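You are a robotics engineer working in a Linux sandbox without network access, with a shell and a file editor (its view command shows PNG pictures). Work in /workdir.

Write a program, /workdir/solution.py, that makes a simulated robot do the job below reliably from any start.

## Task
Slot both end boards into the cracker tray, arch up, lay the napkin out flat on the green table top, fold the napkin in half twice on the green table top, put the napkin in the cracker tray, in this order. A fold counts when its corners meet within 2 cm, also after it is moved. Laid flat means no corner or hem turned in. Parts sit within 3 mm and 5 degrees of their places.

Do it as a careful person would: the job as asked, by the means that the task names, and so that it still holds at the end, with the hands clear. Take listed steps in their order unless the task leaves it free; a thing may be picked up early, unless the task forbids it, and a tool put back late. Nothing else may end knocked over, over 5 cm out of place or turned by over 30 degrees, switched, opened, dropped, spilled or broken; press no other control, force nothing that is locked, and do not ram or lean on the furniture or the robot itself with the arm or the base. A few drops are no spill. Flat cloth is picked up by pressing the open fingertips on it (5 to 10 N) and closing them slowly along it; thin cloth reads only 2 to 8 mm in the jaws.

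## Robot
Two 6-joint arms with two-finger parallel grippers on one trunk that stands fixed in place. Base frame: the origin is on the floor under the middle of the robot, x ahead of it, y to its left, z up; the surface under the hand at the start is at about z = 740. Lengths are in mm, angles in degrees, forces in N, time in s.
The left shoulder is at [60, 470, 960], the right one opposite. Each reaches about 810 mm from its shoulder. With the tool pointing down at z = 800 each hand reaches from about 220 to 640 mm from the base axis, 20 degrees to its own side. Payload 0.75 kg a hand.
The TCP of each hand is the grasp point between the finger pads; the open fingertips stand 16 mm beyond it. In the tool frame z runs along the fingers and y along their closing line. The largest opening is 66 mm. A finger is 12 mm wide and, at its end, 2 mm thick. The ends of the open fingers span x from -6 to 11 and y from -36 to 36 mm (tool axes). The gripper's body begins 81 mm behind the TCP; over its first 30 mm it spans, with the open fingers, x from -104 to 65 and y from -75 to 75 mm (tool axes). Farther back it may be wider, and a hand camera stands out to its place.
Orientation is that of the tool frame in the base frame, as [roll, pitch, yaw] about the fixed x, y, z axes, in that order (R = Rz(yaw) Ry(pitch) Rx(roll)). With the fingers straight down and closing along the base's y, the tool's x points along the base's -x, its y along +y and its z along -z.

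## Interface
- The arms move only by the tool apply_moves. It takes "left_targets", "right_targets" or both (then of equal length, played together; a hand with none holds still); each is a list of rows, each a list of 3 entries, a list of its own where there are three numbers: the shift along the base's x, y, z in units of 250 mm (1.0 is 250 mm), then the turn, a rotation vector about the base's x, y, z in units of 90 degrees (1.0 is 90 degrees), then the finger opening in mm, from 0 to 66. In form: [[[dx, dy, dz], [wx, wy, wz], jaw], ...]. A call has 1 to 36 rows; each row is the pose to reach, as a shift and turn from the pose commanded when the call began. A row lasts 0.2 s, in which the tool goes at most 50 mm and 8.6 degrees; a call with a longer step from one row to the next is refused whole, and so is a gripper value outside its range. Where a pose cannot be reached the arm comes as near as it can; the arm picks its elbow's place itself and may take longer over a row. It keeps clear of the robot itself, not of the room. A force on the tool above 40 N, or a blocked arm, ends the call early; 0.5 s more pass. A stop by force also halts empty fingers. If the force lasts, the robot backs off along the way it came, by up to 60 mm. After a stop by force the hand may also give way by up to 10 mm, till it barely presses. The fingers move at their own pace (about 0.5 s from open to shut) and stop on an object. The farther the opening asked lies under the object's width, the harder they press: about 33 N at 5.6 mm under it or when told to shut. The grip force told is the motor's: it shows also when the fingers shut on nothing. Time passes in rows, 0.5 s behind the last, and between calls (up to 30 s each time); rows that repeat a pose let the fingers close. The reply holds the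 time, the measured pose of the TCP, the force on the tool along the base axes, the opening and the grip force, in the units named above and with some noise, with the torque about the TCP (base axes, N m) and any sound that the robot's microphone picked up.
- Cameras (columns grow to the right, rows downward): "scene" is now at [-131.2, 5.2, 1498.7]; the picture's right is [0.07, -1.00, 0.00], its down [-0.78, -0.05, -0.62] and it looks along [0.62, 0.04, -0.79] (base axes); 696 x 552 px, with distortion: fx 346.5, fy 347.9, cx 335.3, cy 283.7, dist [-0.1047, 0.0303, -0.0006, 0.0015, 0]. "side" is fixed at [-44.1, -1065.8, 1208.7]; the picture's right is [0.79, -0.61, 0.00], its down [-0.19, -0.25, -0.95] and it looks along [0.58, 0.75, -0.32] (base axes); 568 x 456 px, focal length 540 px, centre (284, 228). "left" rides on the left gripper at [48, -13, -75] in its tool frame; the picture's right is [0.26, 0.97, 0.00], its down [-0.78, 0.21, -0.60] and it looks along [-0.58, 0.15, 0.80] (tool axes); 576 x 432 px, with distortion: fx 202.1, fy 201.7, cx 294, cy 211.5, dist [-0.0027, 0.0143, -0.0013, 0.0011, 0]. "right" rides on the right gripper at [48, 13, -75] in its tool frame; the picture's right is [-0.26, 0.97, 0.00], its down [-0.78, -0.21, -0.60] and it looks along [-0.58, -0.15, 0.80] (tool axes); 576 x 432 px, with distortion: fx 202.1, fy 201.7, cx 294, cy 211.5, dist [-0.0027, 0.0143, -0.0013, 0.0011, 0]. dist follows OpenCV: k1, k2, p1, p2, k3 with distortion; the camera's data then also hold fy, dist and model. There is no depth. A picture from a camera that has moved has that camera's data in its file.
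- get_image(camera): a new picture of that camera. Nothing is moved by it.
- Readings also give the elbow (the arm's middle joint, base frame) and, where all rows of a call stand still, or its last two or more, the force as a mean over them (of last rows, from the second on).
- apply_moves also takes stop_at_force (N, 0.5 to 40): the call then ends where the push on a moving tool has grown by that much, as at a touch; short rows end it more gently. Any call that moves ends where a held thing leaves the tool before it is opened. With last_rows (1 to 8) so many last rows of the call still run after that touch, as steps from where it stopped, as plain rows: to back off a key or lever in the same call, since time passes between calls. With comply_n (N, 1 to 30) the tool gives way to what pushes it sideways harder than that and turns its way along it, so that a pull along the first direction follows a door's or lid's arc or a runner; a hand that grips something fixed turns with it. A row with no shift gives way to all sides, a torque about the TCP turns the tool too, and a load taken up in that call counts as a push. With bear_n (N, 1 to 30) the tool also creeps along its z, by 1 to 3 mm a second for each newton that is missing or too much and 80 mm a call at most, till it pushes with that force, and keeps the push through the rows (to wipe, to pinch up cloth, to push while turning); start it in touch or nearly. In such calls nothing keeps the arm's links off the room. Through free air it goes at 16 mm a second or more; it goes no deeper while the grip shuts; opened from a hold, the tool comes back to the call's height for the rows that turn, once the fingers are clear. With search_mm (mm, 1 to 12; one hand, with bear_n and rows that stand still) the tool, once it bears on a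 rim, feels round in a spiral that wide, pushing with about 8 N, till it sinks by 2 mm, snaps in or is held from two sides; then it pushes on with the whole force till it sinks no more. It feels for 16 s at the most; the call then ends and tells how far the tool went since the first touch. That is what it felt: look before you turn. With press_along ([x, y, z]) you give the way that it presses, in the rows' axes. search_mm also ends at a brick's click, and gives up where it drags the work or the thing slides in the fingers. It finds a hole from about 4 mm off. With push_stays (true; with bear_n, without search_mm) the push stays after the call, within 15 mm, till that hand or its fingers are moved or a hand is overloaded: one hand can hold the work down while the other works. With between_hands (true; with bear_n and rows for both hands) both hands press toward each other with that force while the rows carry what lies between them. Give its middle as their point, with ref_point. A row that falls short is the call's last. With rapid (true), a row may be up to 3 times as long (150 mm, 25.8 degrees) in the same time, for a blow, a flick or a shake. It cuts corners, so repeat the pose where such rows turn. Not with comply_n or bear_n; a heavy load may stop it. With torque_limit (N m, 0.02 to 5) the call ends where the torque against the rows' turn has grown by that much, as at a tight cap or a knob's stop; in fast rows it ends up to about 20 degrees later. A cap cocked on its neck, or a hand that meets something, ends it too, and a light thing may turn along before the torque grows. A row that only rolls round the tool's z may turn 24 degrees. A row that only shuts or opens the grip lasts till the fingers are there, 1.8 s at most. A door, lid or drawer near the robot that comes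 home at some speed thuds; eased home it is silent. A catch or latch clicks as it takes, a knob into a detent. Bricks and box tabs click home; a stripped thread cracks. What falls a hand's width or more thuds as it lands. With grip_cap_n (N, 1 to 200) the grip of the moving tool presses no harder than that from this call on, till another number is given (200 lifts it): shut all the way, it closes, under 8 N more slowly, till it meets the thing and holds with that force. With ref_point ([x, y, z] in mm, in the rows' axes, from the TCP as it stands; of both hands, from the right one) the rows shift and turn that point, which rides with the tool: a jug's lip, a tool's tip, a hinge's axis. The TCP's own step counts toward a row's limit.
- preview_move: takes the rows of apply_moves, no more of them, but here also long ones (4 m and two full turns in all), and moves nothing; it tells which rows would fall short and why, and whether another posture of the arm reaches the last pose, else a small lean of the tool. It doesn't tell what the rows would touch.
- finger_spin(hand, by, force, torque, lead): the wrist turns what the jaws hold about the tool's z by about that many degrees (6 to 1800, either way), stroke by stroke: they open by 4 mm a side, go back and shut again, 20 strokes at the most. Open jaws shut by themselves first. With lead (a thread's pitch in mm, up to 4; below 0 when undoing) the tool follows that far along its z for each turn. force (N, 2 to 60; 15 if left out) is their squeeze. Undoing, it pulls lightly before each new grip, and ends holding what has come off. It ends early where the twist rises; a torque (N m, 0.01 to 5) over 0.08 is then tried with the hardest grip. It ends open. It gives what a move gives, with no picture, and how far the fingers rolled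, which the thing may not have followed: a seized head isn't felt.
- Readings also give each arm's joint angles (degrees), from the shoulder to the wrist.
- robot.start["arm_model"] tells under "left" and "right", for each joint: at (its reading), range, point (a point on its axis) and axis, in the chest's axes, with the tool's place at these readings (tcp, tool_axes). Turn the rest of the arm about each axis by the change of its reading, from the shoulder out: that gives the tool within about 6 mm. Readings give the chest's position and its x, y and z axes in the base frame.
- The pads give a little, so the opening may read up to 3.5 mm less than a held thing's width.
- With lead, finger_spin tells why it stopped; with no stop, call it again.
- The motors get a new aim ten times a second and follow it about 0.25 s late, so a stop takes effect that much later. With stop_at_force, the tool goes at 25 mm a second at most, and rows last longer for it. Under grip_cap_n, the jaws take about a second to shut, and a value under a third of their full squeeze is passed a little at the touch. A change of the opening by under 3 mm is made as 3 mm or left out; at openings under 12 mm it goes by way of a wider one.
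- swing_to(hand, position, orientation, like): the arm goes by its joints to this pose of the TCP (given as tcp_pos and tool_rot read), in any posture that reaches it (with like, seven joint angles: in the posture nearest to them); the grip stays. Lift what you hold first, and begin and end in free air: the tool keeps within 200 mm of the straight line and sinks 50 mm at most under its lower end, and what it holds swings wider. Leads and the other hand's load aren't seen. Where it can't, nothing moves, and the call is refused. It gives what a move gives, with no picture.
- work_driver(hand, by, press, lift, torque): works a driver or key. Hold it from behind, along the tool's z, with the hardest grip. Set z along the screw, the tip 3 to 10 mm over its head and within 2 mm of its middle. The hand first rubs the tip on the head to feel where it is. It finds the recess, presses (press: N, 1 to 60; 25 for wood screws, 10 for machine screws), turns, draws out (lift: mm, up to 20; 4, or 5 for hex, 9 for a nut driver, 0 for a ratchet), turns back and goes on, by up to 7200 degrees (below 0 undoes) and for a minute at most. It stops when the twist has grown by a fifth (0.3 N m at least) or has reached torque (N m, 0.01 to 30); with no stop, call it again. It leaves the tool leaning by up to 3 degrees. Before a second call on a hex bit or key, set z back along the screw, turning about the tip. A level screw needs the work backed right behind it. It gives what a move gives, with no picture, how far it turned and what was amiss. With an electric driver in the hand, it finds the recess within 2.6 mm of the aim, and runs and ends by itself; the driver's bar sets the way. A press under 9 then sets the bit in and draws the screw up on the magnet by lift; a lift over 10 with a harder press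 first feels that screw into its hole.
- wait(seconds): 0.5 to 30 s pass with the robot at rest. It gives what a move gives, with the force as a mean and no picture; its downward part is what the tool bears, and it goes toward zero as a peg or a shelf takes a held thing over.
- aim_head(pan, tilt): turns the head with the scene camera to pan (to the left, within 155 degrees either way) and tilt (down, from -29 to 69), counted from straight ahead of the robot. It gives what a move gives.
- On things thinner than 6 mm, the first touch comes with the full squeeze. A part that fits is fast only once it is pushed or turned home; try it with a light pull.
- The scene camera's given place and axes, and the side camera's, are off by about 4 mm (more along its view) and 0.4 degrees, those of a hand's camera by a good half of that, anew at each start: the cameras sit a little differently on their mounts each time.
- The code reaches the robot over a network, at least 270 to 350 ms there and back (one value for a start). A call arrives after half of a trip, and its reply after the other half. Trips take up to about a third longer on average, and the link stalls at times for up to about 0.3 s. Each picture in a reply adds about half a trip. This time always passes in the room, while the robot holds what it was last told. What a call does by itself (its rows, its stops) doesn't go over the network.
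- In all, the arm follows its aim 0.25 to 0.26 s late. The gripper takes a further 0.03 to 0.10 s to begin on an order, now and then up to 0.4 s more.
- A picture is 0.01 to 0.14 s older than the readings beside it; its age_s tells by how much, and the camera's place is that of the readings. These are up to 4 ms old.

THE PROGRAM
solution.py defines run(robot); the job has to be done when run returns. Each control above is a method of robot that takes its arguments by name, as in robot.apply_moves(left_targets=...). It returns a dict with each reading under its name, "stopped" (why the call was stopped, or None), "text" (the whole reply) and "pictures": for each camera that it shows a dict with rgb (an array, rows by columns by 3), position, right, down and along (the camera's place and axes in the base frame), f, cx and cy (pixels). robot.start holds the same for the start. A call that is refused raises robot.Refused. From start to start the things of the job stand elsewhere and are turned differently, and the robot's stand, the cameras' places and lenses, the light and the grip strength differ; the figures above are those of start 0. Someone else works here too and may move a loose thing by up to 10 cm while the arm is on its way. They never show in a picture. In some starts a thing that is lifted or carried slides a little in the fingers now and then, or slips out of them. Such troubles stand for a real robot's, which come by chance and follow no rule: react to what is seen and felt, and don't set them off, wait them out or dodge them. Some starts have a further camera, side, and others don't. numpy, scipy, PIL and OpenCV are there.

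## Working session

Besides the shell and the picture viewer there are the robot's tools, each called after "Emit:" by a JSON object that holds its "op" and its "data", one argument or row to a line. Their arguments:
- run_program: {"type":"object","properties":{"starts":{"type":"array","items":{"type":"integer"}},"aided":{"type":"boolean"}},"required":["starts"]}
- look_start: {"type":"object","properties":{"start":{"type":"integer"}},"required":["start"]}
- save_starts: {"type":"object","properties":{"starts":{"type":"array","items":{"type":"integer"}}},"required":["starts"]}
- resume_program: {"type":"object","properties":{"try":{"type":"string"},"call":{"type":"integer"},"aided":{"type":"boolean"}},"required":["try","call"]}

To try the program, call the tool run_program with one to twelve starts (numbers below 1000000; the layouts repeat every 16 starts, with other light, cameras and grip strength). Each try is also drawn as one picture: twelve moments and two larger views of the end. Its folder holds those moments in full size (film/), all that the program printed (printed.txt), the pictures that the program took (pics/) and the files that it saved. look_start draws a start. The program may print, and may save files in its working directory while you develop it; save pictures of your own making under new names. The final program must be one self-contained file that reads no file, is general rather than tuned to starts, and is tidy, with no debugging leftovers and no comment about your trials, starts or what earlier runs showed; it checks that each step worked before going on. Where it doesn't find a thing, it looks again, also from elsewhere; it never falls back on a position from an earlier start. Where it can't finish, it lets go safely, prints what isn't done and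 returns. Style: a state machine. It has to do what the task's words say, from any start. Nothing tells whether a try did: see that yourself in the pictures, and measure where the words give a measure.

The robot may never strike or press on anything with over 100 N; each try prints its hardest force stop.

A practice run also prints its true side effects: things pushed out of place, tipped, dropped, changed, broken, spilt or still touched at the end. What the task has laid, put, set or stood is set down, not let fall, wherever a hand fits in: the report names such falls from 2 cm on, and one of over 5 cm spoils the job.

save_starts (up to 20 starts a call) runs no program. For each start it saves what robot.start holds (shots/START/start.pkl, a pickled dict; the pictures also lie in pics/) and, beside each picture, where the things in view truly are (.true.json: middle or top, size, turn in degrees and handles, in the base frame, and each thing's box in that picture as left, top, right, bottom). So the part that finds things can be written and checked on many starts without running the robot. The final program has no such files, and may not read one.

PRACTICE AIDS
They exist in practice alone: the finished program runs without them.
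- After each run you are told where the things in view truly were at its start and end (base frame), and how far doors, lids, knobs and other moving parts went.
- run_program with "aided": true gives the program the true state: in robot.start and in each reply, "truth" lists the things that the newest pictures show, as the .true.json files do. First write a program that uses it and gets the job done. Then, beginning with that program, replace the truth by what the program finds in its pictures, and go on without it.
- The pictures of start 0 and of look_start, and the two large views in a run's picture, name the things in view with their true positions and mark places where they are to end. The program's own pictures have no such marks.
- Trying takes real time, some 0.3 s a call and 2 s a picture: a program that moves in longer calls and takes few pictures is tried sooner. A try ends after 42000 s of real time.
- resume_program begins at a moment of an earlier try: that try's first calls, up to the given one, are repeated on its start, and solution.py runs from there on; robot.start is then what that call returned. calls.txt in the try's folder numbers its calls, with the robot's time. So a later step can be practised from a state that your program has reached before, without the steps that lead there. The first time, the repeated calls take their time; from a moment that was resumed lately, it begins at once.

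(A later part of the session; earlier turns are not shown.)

```bash
cd /workdir; cat src/a_geom.py src/c_robot.py
```

```text
"""Assembles the cracker tray, lays the napkin flat, folds it twice and puts it in the tray."""
import itertools
import math
import time

import cv2
import numpy as np
from scipy import ndimage, optimize, spatial
from scipy.spatial.transform import Rotation

# ---------------------------------------------------------------- geometry (mm, degrees)

TABLE_Z = 740.0
UP = np.array([0.0, 0.0, 1.0])


def unit(v):
    v = np.asarray(v, float)
    return v / max(np.linalg.norm(v), 1e-9)


def heading(angle):
    """Level unit vector at this angle from the base's x."""
    return np.array([math.cos(math.radians(angle)), math.sin(math.radians(angle)), 0.0])


def bearing(v):
    return math.degrees(math.atan2(v[1], v[0]))


def wrap(angle, period=360.0):
    return (angle + period / 2) % period - period / 2


def turn(vector):
    """Rotation matrix of a rotation vector."""
    return cv2.Rodrigues(np.radians(np.asarray(vector, float)))[0]


def turn_vector(matrix):
    return Rotation.from_matrix(matrix).as_rotvec(degrees=True)


def rot_x(angle):
    c, s = math.cos(math.radians(angle)), math.sin(math.radians(angle))
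    return np.array([[1, 0, 0], [0, c, -s], [0, s, c]])


def rot_y(angle):
    c, s = math.cos(math.radians(angle)), math.sin(math.radians(angle))
    return np.array([[c, 0, s], [0, 1, 0], [-s, 0, c]])


def rot_z(angle):
    c, s = math.cos(math.radians(angle)), math.sin(math.radians(angle))
    return np.array([[c, -s, 0], [s, c, 0], [0, 0, 1]])


def pose(position=(0, 0, 0), rotation=None):
    out = np.eye(4)
    out[:3, 3] = position
    if rotation is not None:
        out[:3, :3] = rotation
    return out


def inverse(T):
    return pose(-T[:3, :3].T @ T[:3, 3], T[:3, :3].T)


def apply(T, points):
    return np.asarray(points, float) @ T[:3, :3].T + T[:3, 3]


def shifted(T, shift):
    return pose(T[:3, 3] + shift, T[:3, :3])


def blend(A, B, part):
    """The pose this part of the way from A to B."""
    swing = turn_vector(B[:3, :3] @ A[:3, :3].T)
    return pose(A[:3, 3] + part * (B[:3, 3] - A[:3, 3]), turn(part * swing) @ A[:3, :3])


def apart(A, B):
    """Distance and angle between two poses."""
    return np.linalg.norm(A[:3, 3] - B[:3, 3]), np.linalg.norm(turn_vector(A[:3, :3] @ B[:3, :3].T))


def yaw_of(T):
    return bearing(T[:3, 0])


# ---------------------------------------------------------------- arm kinematics

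SHOULDER = {"left": np.array([60.0, 470.0, 960.0]), "right": np.array([60.0, -470.0, 960.0])}
UPPER_ARM = np.array([60.0, 0.0, 300.0])
FOREARM, WRIST_TO_TCP, TIP = 300.0, 199.7, 16.0
JOINT_LOW = np.array([-175.0, -104.0, 14.0, -175.0, -105.0, -175.0])
JOINT_HIGH = np.array([175.0, 70.0, 178.0, 175.0, 126.0, 175.0])


def forward(hand, q):
    upper = rot_z(q[0]) @ rot_y(q[1])
    fore = upper @ rot_y(q[2])
    tool = fore @ rot_z(q[3]) @ rot_y(q[4]) @ rot_z(q[5])
    return pose(SHOULDER[hand] + upper @ UPPER_ARM + FOREARM * fore[:, 2] + WRIST_TO_TCP * tool[:, 2], tool)


def joints_for(hand, T):
    """Joint angles (elbow up, wrist unflipped) for a tool pose, or None beyond the arm's length."""
    wrist = T[:3, 3] - WRIST_TO_TCP * T[:3, 2] - SHOULDER[hand]
    upper, crank = np.linalg.norm(UPPER_ARM), math.degrees(math.atan2(UPPER_ARM[0], UPPER_ARM[2]))
    cosine = (wrist @ wrist - upper ** 2 - FOREARM ** 2) / (2 * upper * FOREARM)
    if abs(cosine) > 1:
        return None
    bend = math.acos(cosine)
    rise = math.atan2(math.hypot(wrist[0], wrist[1]), wrist[2]) - math.atan2(
        FOREARM * math.sin(bend), upper + FOREARM * cosine)
    q = [bearing(wrist), math.degrees(rise) - crank, math.degrees(bend) + crank]
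    M = (rot_z(q[0]) @ rot_y(q[1] + q[2])).T @ T[:3, :3]
    return np.array(q + [bearing(M[:, 2]), math.degrees(math.acos(np.clip(M[2, 2], -1, 1))),
                         bearing([-M[2, 0], M[2, 1]])])


# ---------------------------------------------------------------- the robot

class Setback(Exception):
    """A step did not work out; the state machine looks again and decides what to do."""


JOINT_AXES = (2, 1, 1, 2, 1, 2)
JOINT_GIVE = np.array([0.046, 0.016, 0.021, 0.0, 0.0, 0.0])
PAD_X = 4.2
CAMERA_AT = np.array([48.0, 0.0, -75.0])
BLADE = np.vstack([box([-1.0, 9.4], [0.0, 0.8], [TIP]),
                   [[-17.2, 4.4, -30], [22.5, 4.4, -30], [-13.0, 20.0, -30], [17.4, 23.5, -30]]])
FINGER_COVER = [np.vstack([box([-1, 10], [0, 2], [TIP]), box([-25], [6, 12], [-54]),
                           box([22], [4, 24], [-32]), box([24], [4, 30], [-62])]),
                np.vstack([box([-25, 22], [6, 58], [-70, -40]), box([31], [8, 44], [-70, -46])])]
HAND_COVER = [box([-35, 65], [-78, 78], [-125, -68]), box([-110, 40], [-35, 35], [-215, -100])]


def command_for(q, side):
    """What the soft joints must be told so as to stand at q, on this side (-1 to 1) of their dead bands."""
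    upper = rot_y(q[1])
    fore = upper @ rot_y(q[2])
    levers = np.array([upper[0] @ UPPER_ARM, FOREARM * fore[0, 2],
                       WRIST_TO_TCP * (fore @ rot_z(q[3]) @ rot_y(q[4]))[0, 2]]) / FOREARM
    shoulder, elbow = levers @ [1.0, 0.7, 0.3], levers @ [0.0, 1.0, 0.45]
    return q - [0, shoulder, 0.68 * elbow, 0, 0, 0] + side * [0.25, 0.18 + 0.43 * abs(shoulder), 0.5, 0.15, 0.22, 0.2]


def finger_parts(parts, gap):
    return [(part + [0, gap / 2, 0]) * [1, side, 1] for side in (1, -1) for part in parts]


def tool_pose(point, yaw, lean=0.0, toward=None):
    """The tool with its x toward the bearing yaw and its fingers leaning toward another (or the same) bearing."""
    toward = yaw if toward is None else toward
    return pose(point, turn(-heading(toward + 90) * lean) @ rot_z(yaw + 180) @ rot_y(180))


def tool_yaw(T):
    """The yaw that tool_pose was given for this pose."""
    axis = np.cross(T[:3, 2], -UP)
    return yaw_of(turn(unit(axis) * math.degrees(math.acos(np.clip(-T[2, 2], -1, 1)))) @ T[:3, :3])


def viewing_pose(target, eye, yaw, slant=0.0):
    """The tool with its camera at eye and the target this many degrees off the fingers' line, toward the tool's -x."""
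    start = tool_pose((0, 0, 0), yaw, -slant, yaw + 180)[:3, :3]
    have, want = start @ rot_y(-slant)[:, 2], unit(np.asarray(target) - eye)
    rotation = turn(unit(np.cross(have, want)) * math.degrees(math.acos(np.clip(have @ want, -1, 1)))) @ start
    return pose(eye - rotation @ CAMERA_AT, rotation)


def camera_pose(picture):
    u, _, v = np.linalg.svd(np.column_stack([picture["right"], picture["down"], picture["along"]]))
    return pose(picture["position"], u @ v)


class Arm:
    """One arm: its readings, and what is known about the errors in them."""

    def __init__(self, name, reply):
        self.name, self.jaw = name, 66.0
        self.offsets, self.mount = np.zeros(6), np.eye(4)
        self.side, self.floor, self.pressing = np.zeros(6), 0.0, False
        self.read(reply)

    def read(self, reply):
        rotation = Rotation.from_euler("xyz", reply[self.name + "_tool_rot"], degrees=True).as_matrix()
        self.reading = pose(reply[self.name + "_tcp_pos"], rotation)
        self.gap, self.force = reply[self.name + "_finger_gap"], np.array(reply[self.name + "_force"], float)
        told = np.delete(reply[self.name + "_joint angles"], 2) * ([-1, 1, 1, -1, 1, -1] if self.name == "left" else 1)
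        exact = joints_for(self.name, self.reading)
        self.q = exact if exact is not None and np.abs(exact - told).max() < 1.5 else told

    @property
    def pose(self):
        return forward(self.name, self.q + self.offsets)

    @property
    def tip(self):
        return apply(self.pose, [PAD_X, 0, TIP])

    def joints(self, T):
        q = joints_for(self.name, T)
        if q is None:
            raise Setback(f"a pose is out of the {self.name} arm's reach")
        return q - self.offsets

    def commanded(self):
        """The pose that the arm has been told, which lies inside the table while it bears on that."""
        if not self.pressing:
            return forward(self.name, command_for(self.q, self.side))
        levers = np.array([forward(self.name, self.q + step)[:3, 3] - self.reading[:3, 3] for step in np.eye(6)])
        return forward(self.name, command_for(self.q, np.zeros(6)) - JOINT_GIVE * (levers @ self.force))

    def lead(self, rows):
        """The poses to command for rows of (joint angles, opening), each joint led through its dead band."""
        last, commands = self.q, []
        for q, jaw in rows:
            push = np.clip(np.abs(q - last) / 0.08 - 0.5, 0, 1)
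            self.side, last = self.side + push * (np.sign(q - last) - self.side), np.where(push > 0, q, last)
            commands.append((forward(self.name, command_for(q, self.side)), jaw))
        return commands

    def slack(self, T):
        """Degrees left to the nearest joint's end or the wrist's straight posture; below 0 out of reach."""
        q = joints_for(self.name, T)
        if q is None:
            return -90.0
        q = q - self.offsets
        return min(np.min(q - JOINT_LOW), np.min(JOINT_HIGH - q), q[4] - 8.0)

    def follows(self, path):
        """Whether no joint has to swing round between these poses."""
        return np.abs(np.diff([self.joints(T) for T in path], axis=0)).max(initial=0) < 75

    def nearest(self, T):
        """This pose, leaning outward as much as it takes to bring it within reach."""
        axis = -heading(bearing(T[:3, 3] - SHOULDER[self.name]) + 90)
        leaning = (pose(T[:3, 3], turn(axis * lean) @ T[:3, :3]) for lean in (0, 4, 8, -8, 14, -14, 22, 32))
        return next((P for P in leaning if self.slack(P) > 1), T)

    def route(self, A, B):
        """Poses from A to B that turn about the vertical, the way that the wrist allows."""
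        a, b = self.joints(A), self.joints(B)
        likely = (b - a) @ [1, 0, 0, -0.5, 0, -1]
        swing, poses = likely + wrap(tool_yaw(B) - tool_yaw(A) - likely), [A]
        for part in (0.2, 0.4, 0.6, 0.8):
            T = blend(A @ pose(rotation=A[:3, :3].T @ rot_z(part * swing) @ A[:3, :3]),
                      B @ pose(rotation=B[:3, :3].T @ rot_z((part - 1) * swing) @ B[:3, :3]), part)
            inward, plain = heading(bearing(SHOULDER[self.name] - T[:3, 3])), a + part * (b - a)
            nearer = (shifted(T, inward * step) for step in (0, 15, 30, 60, 90))
            poses.append(next((P for P in nearer if self.slack(P) > 1 and np.abs(self.joints(P) - plain).max() < 60),
                              forward(self.name, plain + self.offsets)))
        return poses + [B]

    def covers(self):
        """Convex hulls round the arm's links, in the base frame."""
        q = self.q + self.offsets
        upper = pose(SHOULDER[self.name], rot_z(q[0]) @ rot_y(q[1]))
        fore = upper @ pose(UPPER_ARM, rot_y(q[2]))
        return ([apply(upper, box([-35, 35], [-55, 55], [-60, 330])),
                 apply(fore, box([-35, 35], [-50, 50], [-90, 130])), apply(fore, box([-38, 38], [-35, 35], [130, 330]))]
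                + [apply(self.pose, part) for part in HAND_COVER + finger_parts(FINGER_COVER, self.gap)])


class Rig:
    """Moves the arms to true poses and takes pictures with calibrated cameras."""

    def __init__(self, robot):
        self.robot = robot
        self.left, self.right = Arm("left", robot.start), Arm("right", robot.start)
        self.head_error, self.head_doubt = np.eye(4), (5.0, 0.4)

    def call(self, control, **arguments):
        try:
            reply = getattr(self.robot, control)(**arguments)
        except self.robot.Refused as refusal:
            raise Setback(f"{control} was refused: {refusal}") from None
        if "left_tcp_pos" in reply:
            self.left.read(reply)
            self.right.read(reply)
        return reply

    def look(self, arm=None, shift=1.0, twist=0.4):
        """A picture from an arm's camera, or from the scene camera."""
        name = "scene" if arm is None else arm.name
        picture = self.call("get_image", camera=name)["pictures"][name]
        if arm is None:
            shot = Shot(picture, Frame(camera_pose(picture) @ self.head_error, Play(*self.head_doubt)))
        else:
            hand = Frame(arm.pose, Play(shift, twist))
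            shot = Shot(picture, Frame(inverse(arm.reading) @ camera_pose(picture) @ arm.mount, parent=hand))
            shot.hand = hand
            for part in finger_parts(FINGER_COVER, arm.gap):
                shot.hide(apply(arm.pose, part), 3)
        for other in (self.left, self.right):
            for part in other.covers() if other is not arm else ():
                shot.hide(part, 2)
        shot.trim_hidden()
        return shot

    def play(self, tracks, **options):
        """Runs rows (joint angles, opening) per arm, with long steps parted and in as many calls as it takes."""
        pressing, commands = "bear_n" in options, {}
        for arm in tracks:
            arm.pressing &= not pressing
            commands[arm], arm.pressing = [(arm.commanded(), arm.jaw)], pressing
        for rows in zip(*[arm.lead(rows) for arm, rows in tracks.items()]):
            count = math.ceil(max(np.max(np.divide(apart(done[-1][0], T), [48.0, 8.3]), initial=0.1)
                                  for done, (T, _) in zip(commands.values(), rows)))
            for done, (T, jaw) in zip(commands.values(), rows):
                done += [(blend(done[-1][0], T, (k + 1) / count), jaw) for k in range(count)]
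        for first in range(0, max(map(len, commands.values())) - 1, 36):
            parts = {arm: rows[first:first + 37] for arm, rows in commands.items()}
            reply = self.call("apply_moves", **options, **{arm.name + "_targets": [
                [((T[:3, 3] - start[:3, 3]) / 250).tolist(), (turn_vector(T[:3, :3] @ start[:3, :3].T) / 90).tolist(), float(jaw)]
                for T, jaw in rows] for arm, ((start, _), *rows) in parts.items()})
            for arm, rows in parts.items():
                arm.jaw = rows[-1][1]
            if reply["stopped"] or any(apart(arm.reading, rows[-1][0])[0] > 70 for arm, rows in parts.items()):
                break
        return reply

    def move(self, paths, jaw=None, speed=170.0, hold=0, by_joints=False, **options):
        """Moves arms together along paths of true poses, at this many mm a second at most."""
        paths = {arm: [arm.pose] + (path if isinstance(path, list) else [path]) for arm, path in paths.items()}
        tracks = {arm: [] for arm in paths}
        for leg in range(1, len(next(iter(paths.values())))):
            curves = {arm: self.curve(arm, *path[leg - 1:leg + 1], by_joints) for arm, path in paths.items()}
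            count = max(self.row_count(arm, curve, speed) for arm, curve in curves.items())
            for arm, curve in curves.items():
                opening = arm.jaw if jaw is None else jaw.get(arm, arm.jaw) if isinstance(jaw, dict) else jaw
                tracks[arm] += [(curve((k + 1) / count), opening) for k in range(count)]
        return self.play({arm: rows + rows[-1:] * hold for arm, rows in tracks.items()}, **options)

    @staticmethod
    def curve(arm, A, B, by_joints):
        if by_joints:
            a, b = arm.joints(A), arm.joints(B)
            return lambda part: a + part * (b - a)
        return lambda part: arm.joints(blend(A, B, part))

    @staticmethod
    def row_count(arm, curve, speed):
        poses = [forward(arm.name, curve(part)) for part in np.linspace(0, 1, 7)]
        length, angle = 6 * np.max([apart(a, b) for a, b in zip(poses, poses[1:])], axis=0)
        return max(math.ceil(length / min(speed * 0.2, 36.0)), math.ceil(angle / 6.2), 1)

    def settle(self, goals, within=1.5, tries=2):
        """Corrects the arms until they stand this close to their goals."""
        for _ in range(tries):
            off = {arm: T for arm, T in goals.items() if np.dot(apart(arm.pose, T), [1.0, 1.5]) > within}
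            if off:
                self.move(off, speed=80)

    def travel(self, goals, jaw=None, height=900.0):
        """Takes arms to poses by way of a safe height."""
        paths = {}
        for arm, goal in goals.items():
            paths[arm] = arm.route(*(self.raised(arm, T, height) for T in (arm.pose, goal))) + [goal]
        reply = self.move(paths, jaw, by_joints=True)
        for arm, goal in goals.items():
            if reply["stopped"] or apart(arm.pose, goal)[0] > 30:
                raise Setback(f"the {arm.name} arm did not arrive")

    def park(self, *arms):
        """Takes the hands up and aside, out of the scene camera's view of the table."""
        goals = {arm: tool_pose([270, 480 if arm is self.left else -520, 1080], 180) for arm in arms}
        goals = {arm: T for arm, T in goals.items() if apart(arm.pose, T)[0] > 30}
        try:
            if goals:
                self.travel(goals)
        except Setback:
            for arm in goals:
                away = unit((arm.pose[:3, 3] - (self.right if arm is self.left else self.left).pose[:3, 3]) * [0.3, 1, 0])
                self.move({arm: [arm.nearest(shifted(arm.pose, away * step + UP * step / 3)) for step in (45, 90)]})
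            for arm, T in goals.items():
                self.travel({arm: T})

    @staticmethod
    def raised(arm, T, height):
        for part in (1.0, 0.75, 0.5, 0.25):
            higher = shifted(T, UP * part * max(height - T[2, 3], 0))
            if arm.slack(higher) > 0:
                return higher
        return T

    def grip(self, arms, jaw, **options):
        """Opens or shuts the fingers where the hands stand."""
        return self.play({arm: [(arm.q, jaw)] * 2 for arm in arms}, **options)
```

```bash
cd /workdir; cat src/d_survey.py; cat dev/harness.py dev/trace.py dev/e43.py dev/p.py
```

```text
# ---------------------------------------------------------------- the things, and finding them

WALL_TOP, TRAY_FLOOR, SLOT_Y, TRAY_INSIDE = 42.0, 8.0, 116.0, 104.0
BOARD_HALF, BOARD_HEIGHT, RACK_FLOOR, RACK_PITCH = 114.0, 58.0, 6.0, 22.0


def tray_parts():
    parts = [box([-125, 125], [-128, 128], [0, TRAY_FLOOR])]
    for sx in (1, -1):
        parts.append(box([115 * sx, 125 * sx], [-128, 128], [0, WALL_TOP]))
        for sy in (1, -1):
            for back, face, lip in ((128, 121.9, 123.9), (104, 110.1, 108.1)):
                xs = [107 * sx, 116 * sx]
                parts.append(np.vstack([box(xs, [back * sy, face * sy], [1, WALL_TOP - 6]),
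                                        box(xs, [back * sy, lip * sy], [WALL_TOP])]))
    return parts


TRAY = Solid(tray_parts())
BOARD = Solid([np.vstack([box([-BOARD_HALF, BOARD_HALF], [-5, 5], [0, 36]),
                          box([-50, 50], [-5, 5], [BOARD_HEIGHT])])], 4.0)
BOARD_MIDDLE = pose(UP * BOARD_HEIGHT / 2)
RACK = Solid([box([-60, 60], [-38, 38], [0, RACK_FLOOR])]
             + [box([-60, 60], ys, [0, 18]) for ys in ([-38, -28.3], [-15.7, 15.7], [28.3, 38])])


class Chart:
    """A level grid over the table, with rows along x and columns along y."""

    def __init__(self, x=(150, 1000), y=(-700, 750), cell=3.0):
        self.origin, self.cell = np.array([x[0], y[0]], float), cell
        self.x, self.y = np.meshgrid(np.arange(*x, cell), np.arange(*y, cell), indexing="ij")

    def pixels(self, shot, z):
        points = np.c_[self.x.ravel(), self.y.ravel(), np.full(self.x.size, z)]
        return shot.pixels(points).reshape(*self.x.shape, 2)

    def place(self, cells, z=TABLE_Z):
        """Base-frame points of (row, column) pairs."""
        cells = np.asarray(cells, float)
        return np.concatenate([self.origin + cells * self.cell, np.full(cells.shape[:-1] + (1,), z)], axis=-1)

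    def cells(self, points):
        return (np.asarray(points, float)[..., :2] - self.origin) / self.cell

    def value(self, image, points):
        return ndimage.map_coordinates(np.asarray(image, np.float32), self.cells(points).T, order=1)

    def polygon(self, points):
        """The cells within the convex hull of these points."""
        mask = np.zeros(self.x.shape, np.uint8)
        cv2.fillConvexPoly(mask, cv2.convexHull(np.round(self.cells(points)[:, ::-1] * 16).astype(np.int32)), 1, shift=4)
        return mask > 0


def patches(mask):
    """The connected parts of a mask, the largest first."""
    labels, count = ndimage.label(mask)
    sizes = np.bincount(labels.ravel(), minlength=count + 1)[1:]
    return [labels == k + 1 for k in np.argsort(-sizes)[:8]]


def green_likeness(shot):
    sunlight = 0.3 * np.clip(shot.yellow, 0, 0.2) + 0.1 * np.clip(shot.light - 1.15, 0, 0.3)
    return (np.clip((0.11 + sunlight - shot.red) / 0.04, 0, 1) * np.clip((shot.light - 0.3) / 0.1, 0, 1)
            * np.clip((shot.yellow + 0.2) / 0.06, 0, 1))


def table_region(shot, chart):
    """The bare green on the chart, and the whole table top that it spans."""
    pixels = chart.pixels(shot, TABLE_Z)
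    green = ndimage.binary_opening((shot.sample(green_likeness(shot), pixels) > 0.5) & shot.clear(pixels), iterations=2)
    parts = patches(green)
    if not parts:
        raise Setback("the green table top is not in view")
    green = np.any([p for p in parts if p.sum() > 0.03 * parts[0].sum()], axis=0)
    corners = cv2.boxPoints(cv2.minAreaRect(np.argwhere(green).astype(np.float32)))
    return green, chart.polygon(chart.place(corners))


def on_table(T, shift=15.0, twist=5.0):
    """A frame that is free to slide and turn on the table."""
    return Frame(pose([T[0, 3], T[1, 3], TABLE_Z], rot_z(yaw_of(T))), Play([shift, shift, 0], [0, 0, twist]))


def best_fit(shots, candidates, others=(), **options):
    """Fits each candidate list of bodies, leaving the cameras as they were; returns the best list and its agreement."""
    cameras, results = [shot.frame for shot in shots], []
    for bodies in candidates:
        for shot, camera in zip(shots, cameras):
            shot.frame = Frame(camera.world, camera.play and Play(camera.play.spread[:3], camera.play.spread[3:]))
        results.append((fit(shots, bodies, others, **options).mean(), bodies))
    for shot, camera in zip(shots, cameras):
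        shot.frame = camera
    score, bodies = max(results, key=lambda result: result[0])
    return bodies, score


def rectangles(chart, votes, length, width, yaws):
    """(score, pose) of the best place at each yaw for a rectangle with votes inside it and none round it."""
    found, size = [], math.ceil((math.hypot(length, width) / 2 + 35) / chart.cell)
    for yaw in yaws:
        grid = np.stack(np.mgrid[-size:size + 1, -size:size + 1], axis=-1) * chart.cell @ rot_z(yaw)[:2, :2]
        beyond = (np.abs(grid) - [length / 2, width / 2]).max(axis=-1)
        stencil = np.where(beyond < 0, 1.0, np.where(beyond < 23, -1.2, 0)).astype(np.float32)
        score = cv2.filter2D(votes.astype(np.float32), -1, stencil, borderType=cv2.BORDER_CONSTANT)
        found.append((score.max(), pose(chart.place(np.unravel_index(score.argmax(), score.shape)), rot_z(yaw))))
    return sorted(found, key=lambda item: -item[0])


def slot_pose(side):
    """A seated board in the tray's axes; side is -1 or 1 along the tray's y."""
    return pose([0, side * SLOT_Y, TRAY_FLOOR])


def tray_bodies(T, seated):
    """The tray near this pose, with boards in these slots."""
    frame = on_table(T)
    return [Body(TRAY, frame)] + [
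        Body(BOARD, Frame(slot_pose(side), Play([0.7, 0.7, 0.2], [1, 0.1, 0.1]), frame)) for side in seated]


def find_tray(shot, seated=()):
    """The tray's pose from a picture of the whole table, or None."""
    chart = Chart(cell=5.0)
    table = ndimage.binary_dilation(table_region(shot, chart)[1], iterations=2)
    pixels = chart.pixels(shot, TABLE_Z + 20)
    votes = np.where(shot.clear(pixels), (shot.sample(wood_likeness(shot), pixels) - 0.5) * table, 0)
    T = rectangles(chart, votes, 254, 254, range(0, 90, 5))[0][1]
    quarters = (0, 90, 180, 270) if len(seated) == 1 else (0, 90)
    candidates = [tray_bodies(T @ pose(rotation=rot_z(quarter)), seated) for quarter in quarters]
    bodies, score = best_fit([shot], candidates, outline=(10, 6, 3), edge=(2, 1.5))
    return bodies[0].frame.world if score > 0.5 else None


def seated_boards(shot, tray):
    """The slots of the tray at this pose in which the picture shows a board."""
    seated = []
    for side in (-1, 1):
        bodies = tray_bodies(tray, [side])
        if best_fit([shot], [bodies[1:]], bodies[:1], edge=(2, 1.5))[1] > 0.6:
            seated.append(side)
    return seated


def rack_bodies(T, sides):
    """The rack near this pose, with a board in these of its slots (-1 and 1 along its y)."""
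    frame = on_table(T, 20, 8)
    return [Body(RACK, frame)] + [
        Body(BOARD, Frame(pose([0, side * RACK_PITCH, RACK_FLOOR]), Play([8, 0.7, 0.1], [2, 0.1, 0.3]), frame))
        for side in sides]


def find_rack(shot, sides, tray):
    """The bodies of the rack and its boards (its y points away from the robot) beside the tray's, or None."""
    chart = Chart(cell=4.0)
    pixels = chart.pixels(shot, TABLE_Z + 35)
    table = table_region(shot, chart)[1] & ~chart.polygon(apply(tray[0].frame.world, box([-135, 135], [-140, 140], [0])))
    votes = np.where(shot.clear(pixels), np.where(table, shot.sample(board_likeness(shot), pixels), 0) - 0.35, 0)
    candidates = []
    for _, T in rectangles(chart, votes, 215, 10 + 40 * len(sides), range(-180, 0, 6))[:2]:
        candidates += [rack_bodies(T @ pose([0, off - RACK_PITCH * np.mean(sides), 0]), sides) for off in (-10, 0, 10)]
    bodies, score = best_fit([shot], candidates, tray, outline=(8, 5, 3), edge=(2, 1.5))
    return bodies if score > 0.45 else None


def loose_board(T, doubt=1.0):
    """A board near this pose, free to shift and turn about its middle."""
    return Body(BOARD, Frame(inverse(BOARD_MIDDLE), parent=Frame(T @ BOARD_MIDDLE, Play(12 * doubt, doubt * np.array([15, 5, 5])))))


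def spot_board(shot, known):
    """Poses, lying and standing, of the board that a scene picture shows besides those among the known bodies; or None."""
    chart, level = Chart(cell=4.0), TABLE_Z + 20
    pixels = chart.pixels(shot, level)
    seen = shot.clear(pixels)
    for body in known:
        if body.solid is BOARD:
            seen &= ~chart.polygon(shot.on_level(shot.pixels(apply(body.frame.world, BOARD.parts[0])), level))
    votes = np.where(seen, table_region(shot, chart)[1] * shot.sample(board_likeness(shot), pixels) - 0.35, 0)
    score, T = rectangles(chart, votes, 215, 48, range(0, 180, 5))[0]
    middle = shot.pixels([[T[0, 3], T[1, 3], level]])
    return None if score < 300 else [
        pose(shot.on_level(middle, TABLE_Z + height)[0], T[:3, :3] @ rot_x(tilt)) @ inverse(BOARD_MIDDLE)
        for height in (8, 32) for tilt in (0, -60, 60, -90, 90, -115, 115)]


def measure_mount(shot, arm):
    """Where the hand's camera sits, from the fingers' outline in its picture."""
    camera, hidden = shot.frame, shot.hidden
    shot.frame, shot.hidden = Frame(camera.guess, Play([1.6, 1.6, 3.0])), np.zeros_like(hidden)
    blades = [Body(Solid([part], 2.0, above=-14.0), Frame(pose())) for part in finger_parts([BLADE], arm.gap)]
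    score = fit([shot], blades, outline=(14, 8, 4), edge=(2.5, 2), likeness=finger_likeness).mean()
    change, shot.frame, shot.hidden = shot.frame.play.change[:3], camera, hidden
    return change if score > 0.45 else None


def calibrate(rig, scene, views, tray):
    """Finds joint offsets and camera mounts from views of the tray; views are (arm, joint readings, shot, mount)."""
    joints = {arm: [Play(0, np.eye(3)[axis] * spread) for axis, spread in zip(JOINT_AXES, (1.2, 0.6, 0.6, 3, 2, 3))]
              for arm in (rig.left, rig.right)}
    seen = {arm: [m for a, _, _, m in views if a is arm and m is not None] for arm in joints}
    mounts = {arm: (pose(np.median(seen[arm], axis=0)), Play([0.5, 0.5, 0.8], 0.25)) if seen[arm]
              else (pose(), Play([1.6, 1.6, 3.0], 0.25)) for arm in joints}
    body = Body(TRAY, on_table(tray))
    shots = [shot for _, _, shot, _ in views]
    singly = [shot.frame for shot in shots]
    for arm, q, shot, _ in views:
        links = [pose(SHOULDER[arm.name], rot_z(q[0])), pose((0, 0, 0), rot_y(q[1])), pose(UPPER_ARM, rot_y(q[2])),
                 pose(UP * FOREARM, rot_z(q[3])), pose((0, 0, 0), rot_y(q[4])), pose((0, 0, 0), rot_z(q[5]))]
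        frame = None
        for link, play in zip(links, joints[arm]):
            frame = Frame(link, play, frame)
        hand = Frame(pose(UP * WRIST_TO_TCP), Play(0.5, 0.2), frame)
        shot.frame = Frame(shot.frame.guess @ mounts[arm][0], mounts[arm][1], hand)
    scene.frame = Frame(scene.frame.guess, Play([2.5, 2.5, 5.0], 0.3))
    measures = []
    for shot, frame in zip(shots, singly):
        chain, shot.frame = shot.frame, Frame(frame.world)
        measures.append(Edges(shot, body, [body]))
        measures[-1].seek_edge(2)
        shot.frame = chain
    for scale in (30, 8, 2):
        adjust(measures, scale)
    fit([scene], [Body(TRAY, Frame(body.frame.world))], outline=(5, 3), edge=())
    scores = fit([scene] + shots, [body], edge=(2, 1.5))
    if scores.min() < 0.45:
        kept = [view for view, score in zip(views, scores[1:]) if score > scores[1:].min()]
        if len(kept) < 4:
            raise Setback("the views of the tray do not agree")
        for shot, frame in zip(shots, singly):
            shot.frame = frame
        return calibrate(rig, scene, kept, tray)
    for arm in joints:
        arm.offsets = np.array([play.change[3 + axis] for axis, play in zip(JOINT_AXES, joints[arm])])
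        arm.mount = mounts[arm][0] @ mounts[arm][1].matrix
    rig.head_error, rig.head_doubt = scene.frame.play.matrix, (1.0, 0.12)
    return body.frame.world


# ================= dev harness (not part of the final program)
import pickle, time, traceback, os, sys
np.set_printoptions(precision=1, suppress=True, linewidth=200)
def _strip(r):
    r = dict(r)
    if r.get("pictures"): r["pictures"] = {k: {a: b for a, b in p.items() if a != "rgb"} for k, p in r["pictures"].items()}
    return r
class Recorder:
    def __init__(s, robot):
        s._r, s.start, s.Refused = robot, robot.start, robot.Refused
        s.log = [("start", {}, _strip(robot.start), 0)]; s.truth = robot.start.get("truth"); s.t0 = time.time(); s.time = robot.start.get("time", 0)
        s.out = open("dev.txt", "w")
    def __getattr__(s, name):
        def f(**k):
            t = time.time()
            try: r = getattr(s._r, name)(**k)
            except s.Refused as e:
                s.log.append((name, k, {"refused": str(e)}, time.time() - t)); s.note("REFUSED", name, str(e)[:300]); raise
            s.log.append((name, k, _strip(r), time.time() - t))
            if r.get("truth"): s.truth = r["truth"]
            s.time = r.get("time", s.time)
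            if r.get("stopped"): s.note("  stopped:", str(r["stopped"])[:200])
            for l in r.get("text", "").split("\n"):
                if "reach" in l or "sound" in l or "heard" in l: s.note("  text:", l[:200])
            return r
        return f
    def thing(s, name): return [t for t in s.truth or [] if t["name"] == name and "centre" in t]
    def note(s, *a):
        print("[%d t%.0f r%.0f]" % (len(s.log) - 1, s.time, time.time() - s.t0), *a, file=s.out); s.out.flush()
    def save(s): pickle.dump(s.log, open("log.pkl", "wb"))
R = None
def note(*a): R.note(*a)
def keep(rig, extra=None):
    pickle.dump(dict(head=rig.head_error, extra=extra, arms={a.name: (a.offsets, a.mount, a.side, a.jaw) for a in (rig.left, rig.right)}), open("state_%d.pkl" % (len(R.log) - 1), "wb"))
    R.note("kept state")
def restore(rig, path):
    d = pickle.load(open(path, "rb")); rig.head_error = d["head"]; rig.head_doubt=(1.0,0.12)
    for a in (rig.left, rig.right): a.offsets, a.mount, a.side, a.jaw = d["arms"][a.name]
    return d["extra"]
def run(robot):
    global R
    R = Recorder(robot)
    try: experiment(R)
    except Exception:
        R.note(traceback.format_exc()); print(traceback.format_exc()[-150:])
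    finally:
        R.save(); print("calls", len(R.log) - 1, "sim %.0f real %.0f" % (R.time, time.time() - R.t0))
def safe(f,*a,**k):
    try: f(*a,**k)
    except Exception as e: note('HOOK FAILED',repr(e))
def wrapm(owner,name,after=None,before=None):
    f=getattr(owner,name) if not isinstance(owner,dict) else owner[name]
    def g(*a,**k):
        if before: safe(before,*a,**k)
        try: r=f(*a,**k)
        except Setback as e:
            note('SETBACK in',name,e); raise
        if after: safe(after,r,*a,**k)
        return r
    if isinstance(owner,dict): owner[name]=g
    else: setattr(owner,name,g)
def tb():
    return [(t['name'][:5],t['centre'],t['yaw'],t['tilt']) for n in ('cracker tray','end board') for t in R.thing(n)]
def keepjob(J):
    d=dict(head=J.rig.head_error,arms={a.name:(a.offsets,a.mount,a.side,a.jaw) for a in (J.left,J.right)},floor=(J.left.floor,J.right.floor),
      tray=None if J.tray is None else J.tray[0].frame.world,extra=None if J.tray is None else J.tray[0].frame.world,grip=J.joiner.grip,
      vars={k:v for k,v in vars(J).items() if k not in('rig','arms','left','right','joiner','hands','tray','table','cloth','plan')})
    try: pickle.dump(d,open('state_%d.pkl'%(len(R.log)-1),'wb'))
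    except Exception as e: note('keep failed',e)
    R.save()
def restorejob(J,path):
    d=pickle.load(open(path,'rb')); restore(J.rig,path); vars(J).update(d.get('vars',{}))
    J.visits={**dict.fromkeys(STATES,0),**J.visits}; J.setbacks={**dict.fromkeys(STATES,0),**J.setbacks}
    J.tray=tray_bodies(d['extra'],J.seated); J.joiner.grip=d.get('grip'); J.left.floor,J.right.floor=d.get('floor',(0,0))
def trace_states():
    for n in STATES:
        wrapm(Job,n,before=lambda J,n=n:(note('=====',n),keepjob(J)))
def watch_after(r,J,shots,free,others=()):
    held=[b for b in free if b.frame.parent is shots[0].hand]
    D=inverse(J.drift)@J.arm.pose
    note('watch',(r*100).round().tolist(),'drift',D[:3,3]-J.arm.pose[:3,3],turn_vector(J.drift[:3,:3].T))
    note('   fit',[(b.frame.world[:3,3].round(1).tolist(),round(yaw_of(b.frame.world),1)) for b in free],[b.frame.play.change for b in held],'true',tb())
wrapm(Joiner,'measure',watch_after)
wrapm(Joiner,'go',lambda r,J,path,**k:note('go err',(inverse(J.drift)@J.arm.pose)[:3,3]-path[-1][:3,3],turn_vector((inverse(J.drift)@J.arm.pose)[:3,:3]@path[-1][:3,:3].T),'F',J.arm.force,'gap',J.arm.gap))
wrapm(Joiner,'take',lambda r,J,*a:note('took gap',J.arm.gap,'F',J.arm.force,J.grip[:3,3],tb()))
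wrapm(Joiner,'pull',lambda r,J,*a:note('pulled',tb()))
wrapm(Joiner,'lift',lambda r,J,*a:note('lifted',J.arm.gap,tb()))
wrapm(Joiner,'seat',lambda r,J,*a:note('seated',tb()))
wrapm(globals(),'plan_pull',lambda r,*a:note('plan pull',r[0][1,3],yaw_of(r[0])))
wrapm(globals(),'calibrate',lambda r,rig,sc,views,t:note('calib',len(views),r[:3,3],yaw_of(r),rig.left.offsets,rig.right.offsets,tb()))
trace_states()
def nap():
    n=R.thing('napkin')
    return (n[0]['own_corners'],'top',n[0]['top_z'],'open',n[0]['lies_open']) if n else ('unseen',)
def naps():
    n=R.thing('napkin')
    if not n: return 'unseen'
    C=np.array(n[0]['own_corners']); D=spatial.distance.pdist(C)
    return ' '.join('(%d,%d,%d)'%(c[0],c[1],c[2]-740) for c in C)+' top %d open %.2f d %s'%(n[0]['top_z']-740,n[0]['lies_open'],np.sort(D).round().astype(int))
def st(arms): return ' '.join('%s tip %s F %s gap %.1f fl %.1f'%(a.name[0],a.tip.round(),a.force.round(),a.gap,a.floor) for a in arms)
def view_after(r,J):
    c=J.cloth; note('VIEW',naps(),'stowed',J.table.stowed is not None,'near',J.table.near)
    if c is not None: note('   cloth',c.corners[:,:2].round().astype(int).tolist(),'len',c.lengths.round(),'blunt',c.blunt.round(),'rag',c.ragged.round(),'area %.2f skew %.0f flaws %.1f'%(c.share,c.skew,c.flaws()))
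wrapm(Job,'view_napkin',view_after)
wrapm(Hands,'pinch',lambda r,H,poses,*a:note('pinch',st(poses),naps()))
wrapm(Hands,'follow',lambda r,H,paths,*a,**k:note('follow',st(paths),naps()))
wrapm(Hands,'release',lambda r,H,arms,*a,**k:note('released',naps()))
wrapm(Hands,'draw',lambda r,H,paths,*a,**k:note('drawn',naps()))
wrapm(Hands,'unpinch',lambda r,H,arms,*a,**k:note('unpinched',naps()))
wrapm(Hands,'stretch',lambda r,H,a,b:(note('stretched',st([a,b]),'span %.0f'%np.linalg.norm(a.tip-b.tip)),H.rig.look()))
def posenote(poses): return ' '.join('%s %s yaw %.0f lean %.0f%s'%(a.name[0],tip_of(T)[:2].round(),tool_yaw(T),math.degrees(math.acos(min(-T[2,2],1))),' askew'*bool(askew(T))) for a,T in poses.items())
wrapm(Hands,'take',before=lambda H,poses,*a,**k:note('take',posenote(poses)))
wrapm(Hands,'draw',before=lambda H,S:note('stroke',*['%s by %s'%(posenote({a:P[0]}),(tip_of(P[-1])-tip_of(P[0]))[:2].round()) for a,P in S.items()]))
def laynote(lay): return 'end %s line %d travel %s run %d'%(lay.end[:2],lay.line,lay.travel[:2],lay.run)
wrapm(globals(),'plan_opening',lambda r,t,p,h,way:note('lay',laynote(r[0]),'FLIP' if r[0].way!=way else '',posenote({a:P[-1] for a,P in r[1].items()})))
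wrapm(globals(),'plan_fold',lambda r,*a:note('lay',r and laynote(r[1])))
wrapm(Cloth,'edges',lambda r,*a:note('edges',[(round(float(c),1),a[:2].astype(int).tolist(),b[:2].astype(int).tolist()) for c,a,b in r[:3]]))
wrapm(Job,'inspect',lambda r,J:note('END',naps(),tb()))
wrapm(Hands,'lay_out',lambda r,H,paths,*a:note('laid out',naps()))
wrapm(Hands,"bear",lambda r,H,rows,f,**k:note('  bear',f,*['%s tip %s tilt %.1f gap %.1f'%(a.name[0],a.tip.round(1),tilt_of(a.pose),a.gap) for a in rows],naps()[-22:]))
wrapm(globals(),'find_corner',lambda r,s,c,o:note('corner',c,'->',r,'out',o[:2]))
wrapm(Hands,'twist',lambda r,H,*a:note('twisted',naps()),before=lambda H,a,A,B:note('twist',posenote({a:A}),posenote({a:B})))
wrapm(Hands,"bite",lambda r,H,P,pin,arm,*a:H.rig.look(arm),before=lambda H,P,*a:note("bite",posenote(P)))
wrapm(Hands,'tips',lambda r,H,a,*k:note('sight',r[0][:2],'spread %.0f'%r[1],naps()))
wrapm(Hands,'straddle',lambda r,H,a,T,g,*o:note('straddled miss',(a.tip-g)[:2],naps()))
wrapm(Hands,"gather",before=lambda H,P,*a:note("gather",posenote(P)))
wrapm(Hands,'smooth',lambda r,H,*a:note('smoothed',naps()),before=lambda H,a,A,B:note('smooth',posenote({a:A}),posenote({a:B})))
wrapm(globals(),'plan_tidy',lambda r,t,a,c,o,s:note('plan_tidy',r and (posenote({a:r[0]}),r[1])))
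wrapm(Job,'tidy',lambda r,J:note('END',naps(),tb()))
CAP=4000
def experiment(R):
    J=Job(R); state='orient'; seq=''
    while state!='done':
        if time.time()-R.t0>CAP and state in("hang","drag","shove","turn","retrieve","peel"): seq+='$'; break
        seq+={'spread':'','check_fold':'','set_down':'!','shove':'i','smooth':'m','draw_back':'','stow':'T','fold':'F','fetch_board':'b','seat_board':'','orient':'','count_boards':'?'}.get(state,state[0])
        state=J.step(state)
    keepjob(J); print(seq,J.steps_done,naps()[-62:])
def sub(f,a,b,n=1):
    f='/workdir/src/'+f+('' if f.endswith('.py') else '.py')
    s=open(f).read(); assert s.count(a)>=1,(f,a); assert n!=1 or s.count(a)==1,(f,a,s.count(a)); open(f,'w').write(s.replace(a,b))
def between(f,a,b,new):
    f='/workdir/src/'+f+('' if f.endswith('.py') else '.py')
    s=open(f).read(); i=s.index(a); j=s.index(b,i) if b else len(s); open(f,'w').write(s[:i]+new+s[j:])
```

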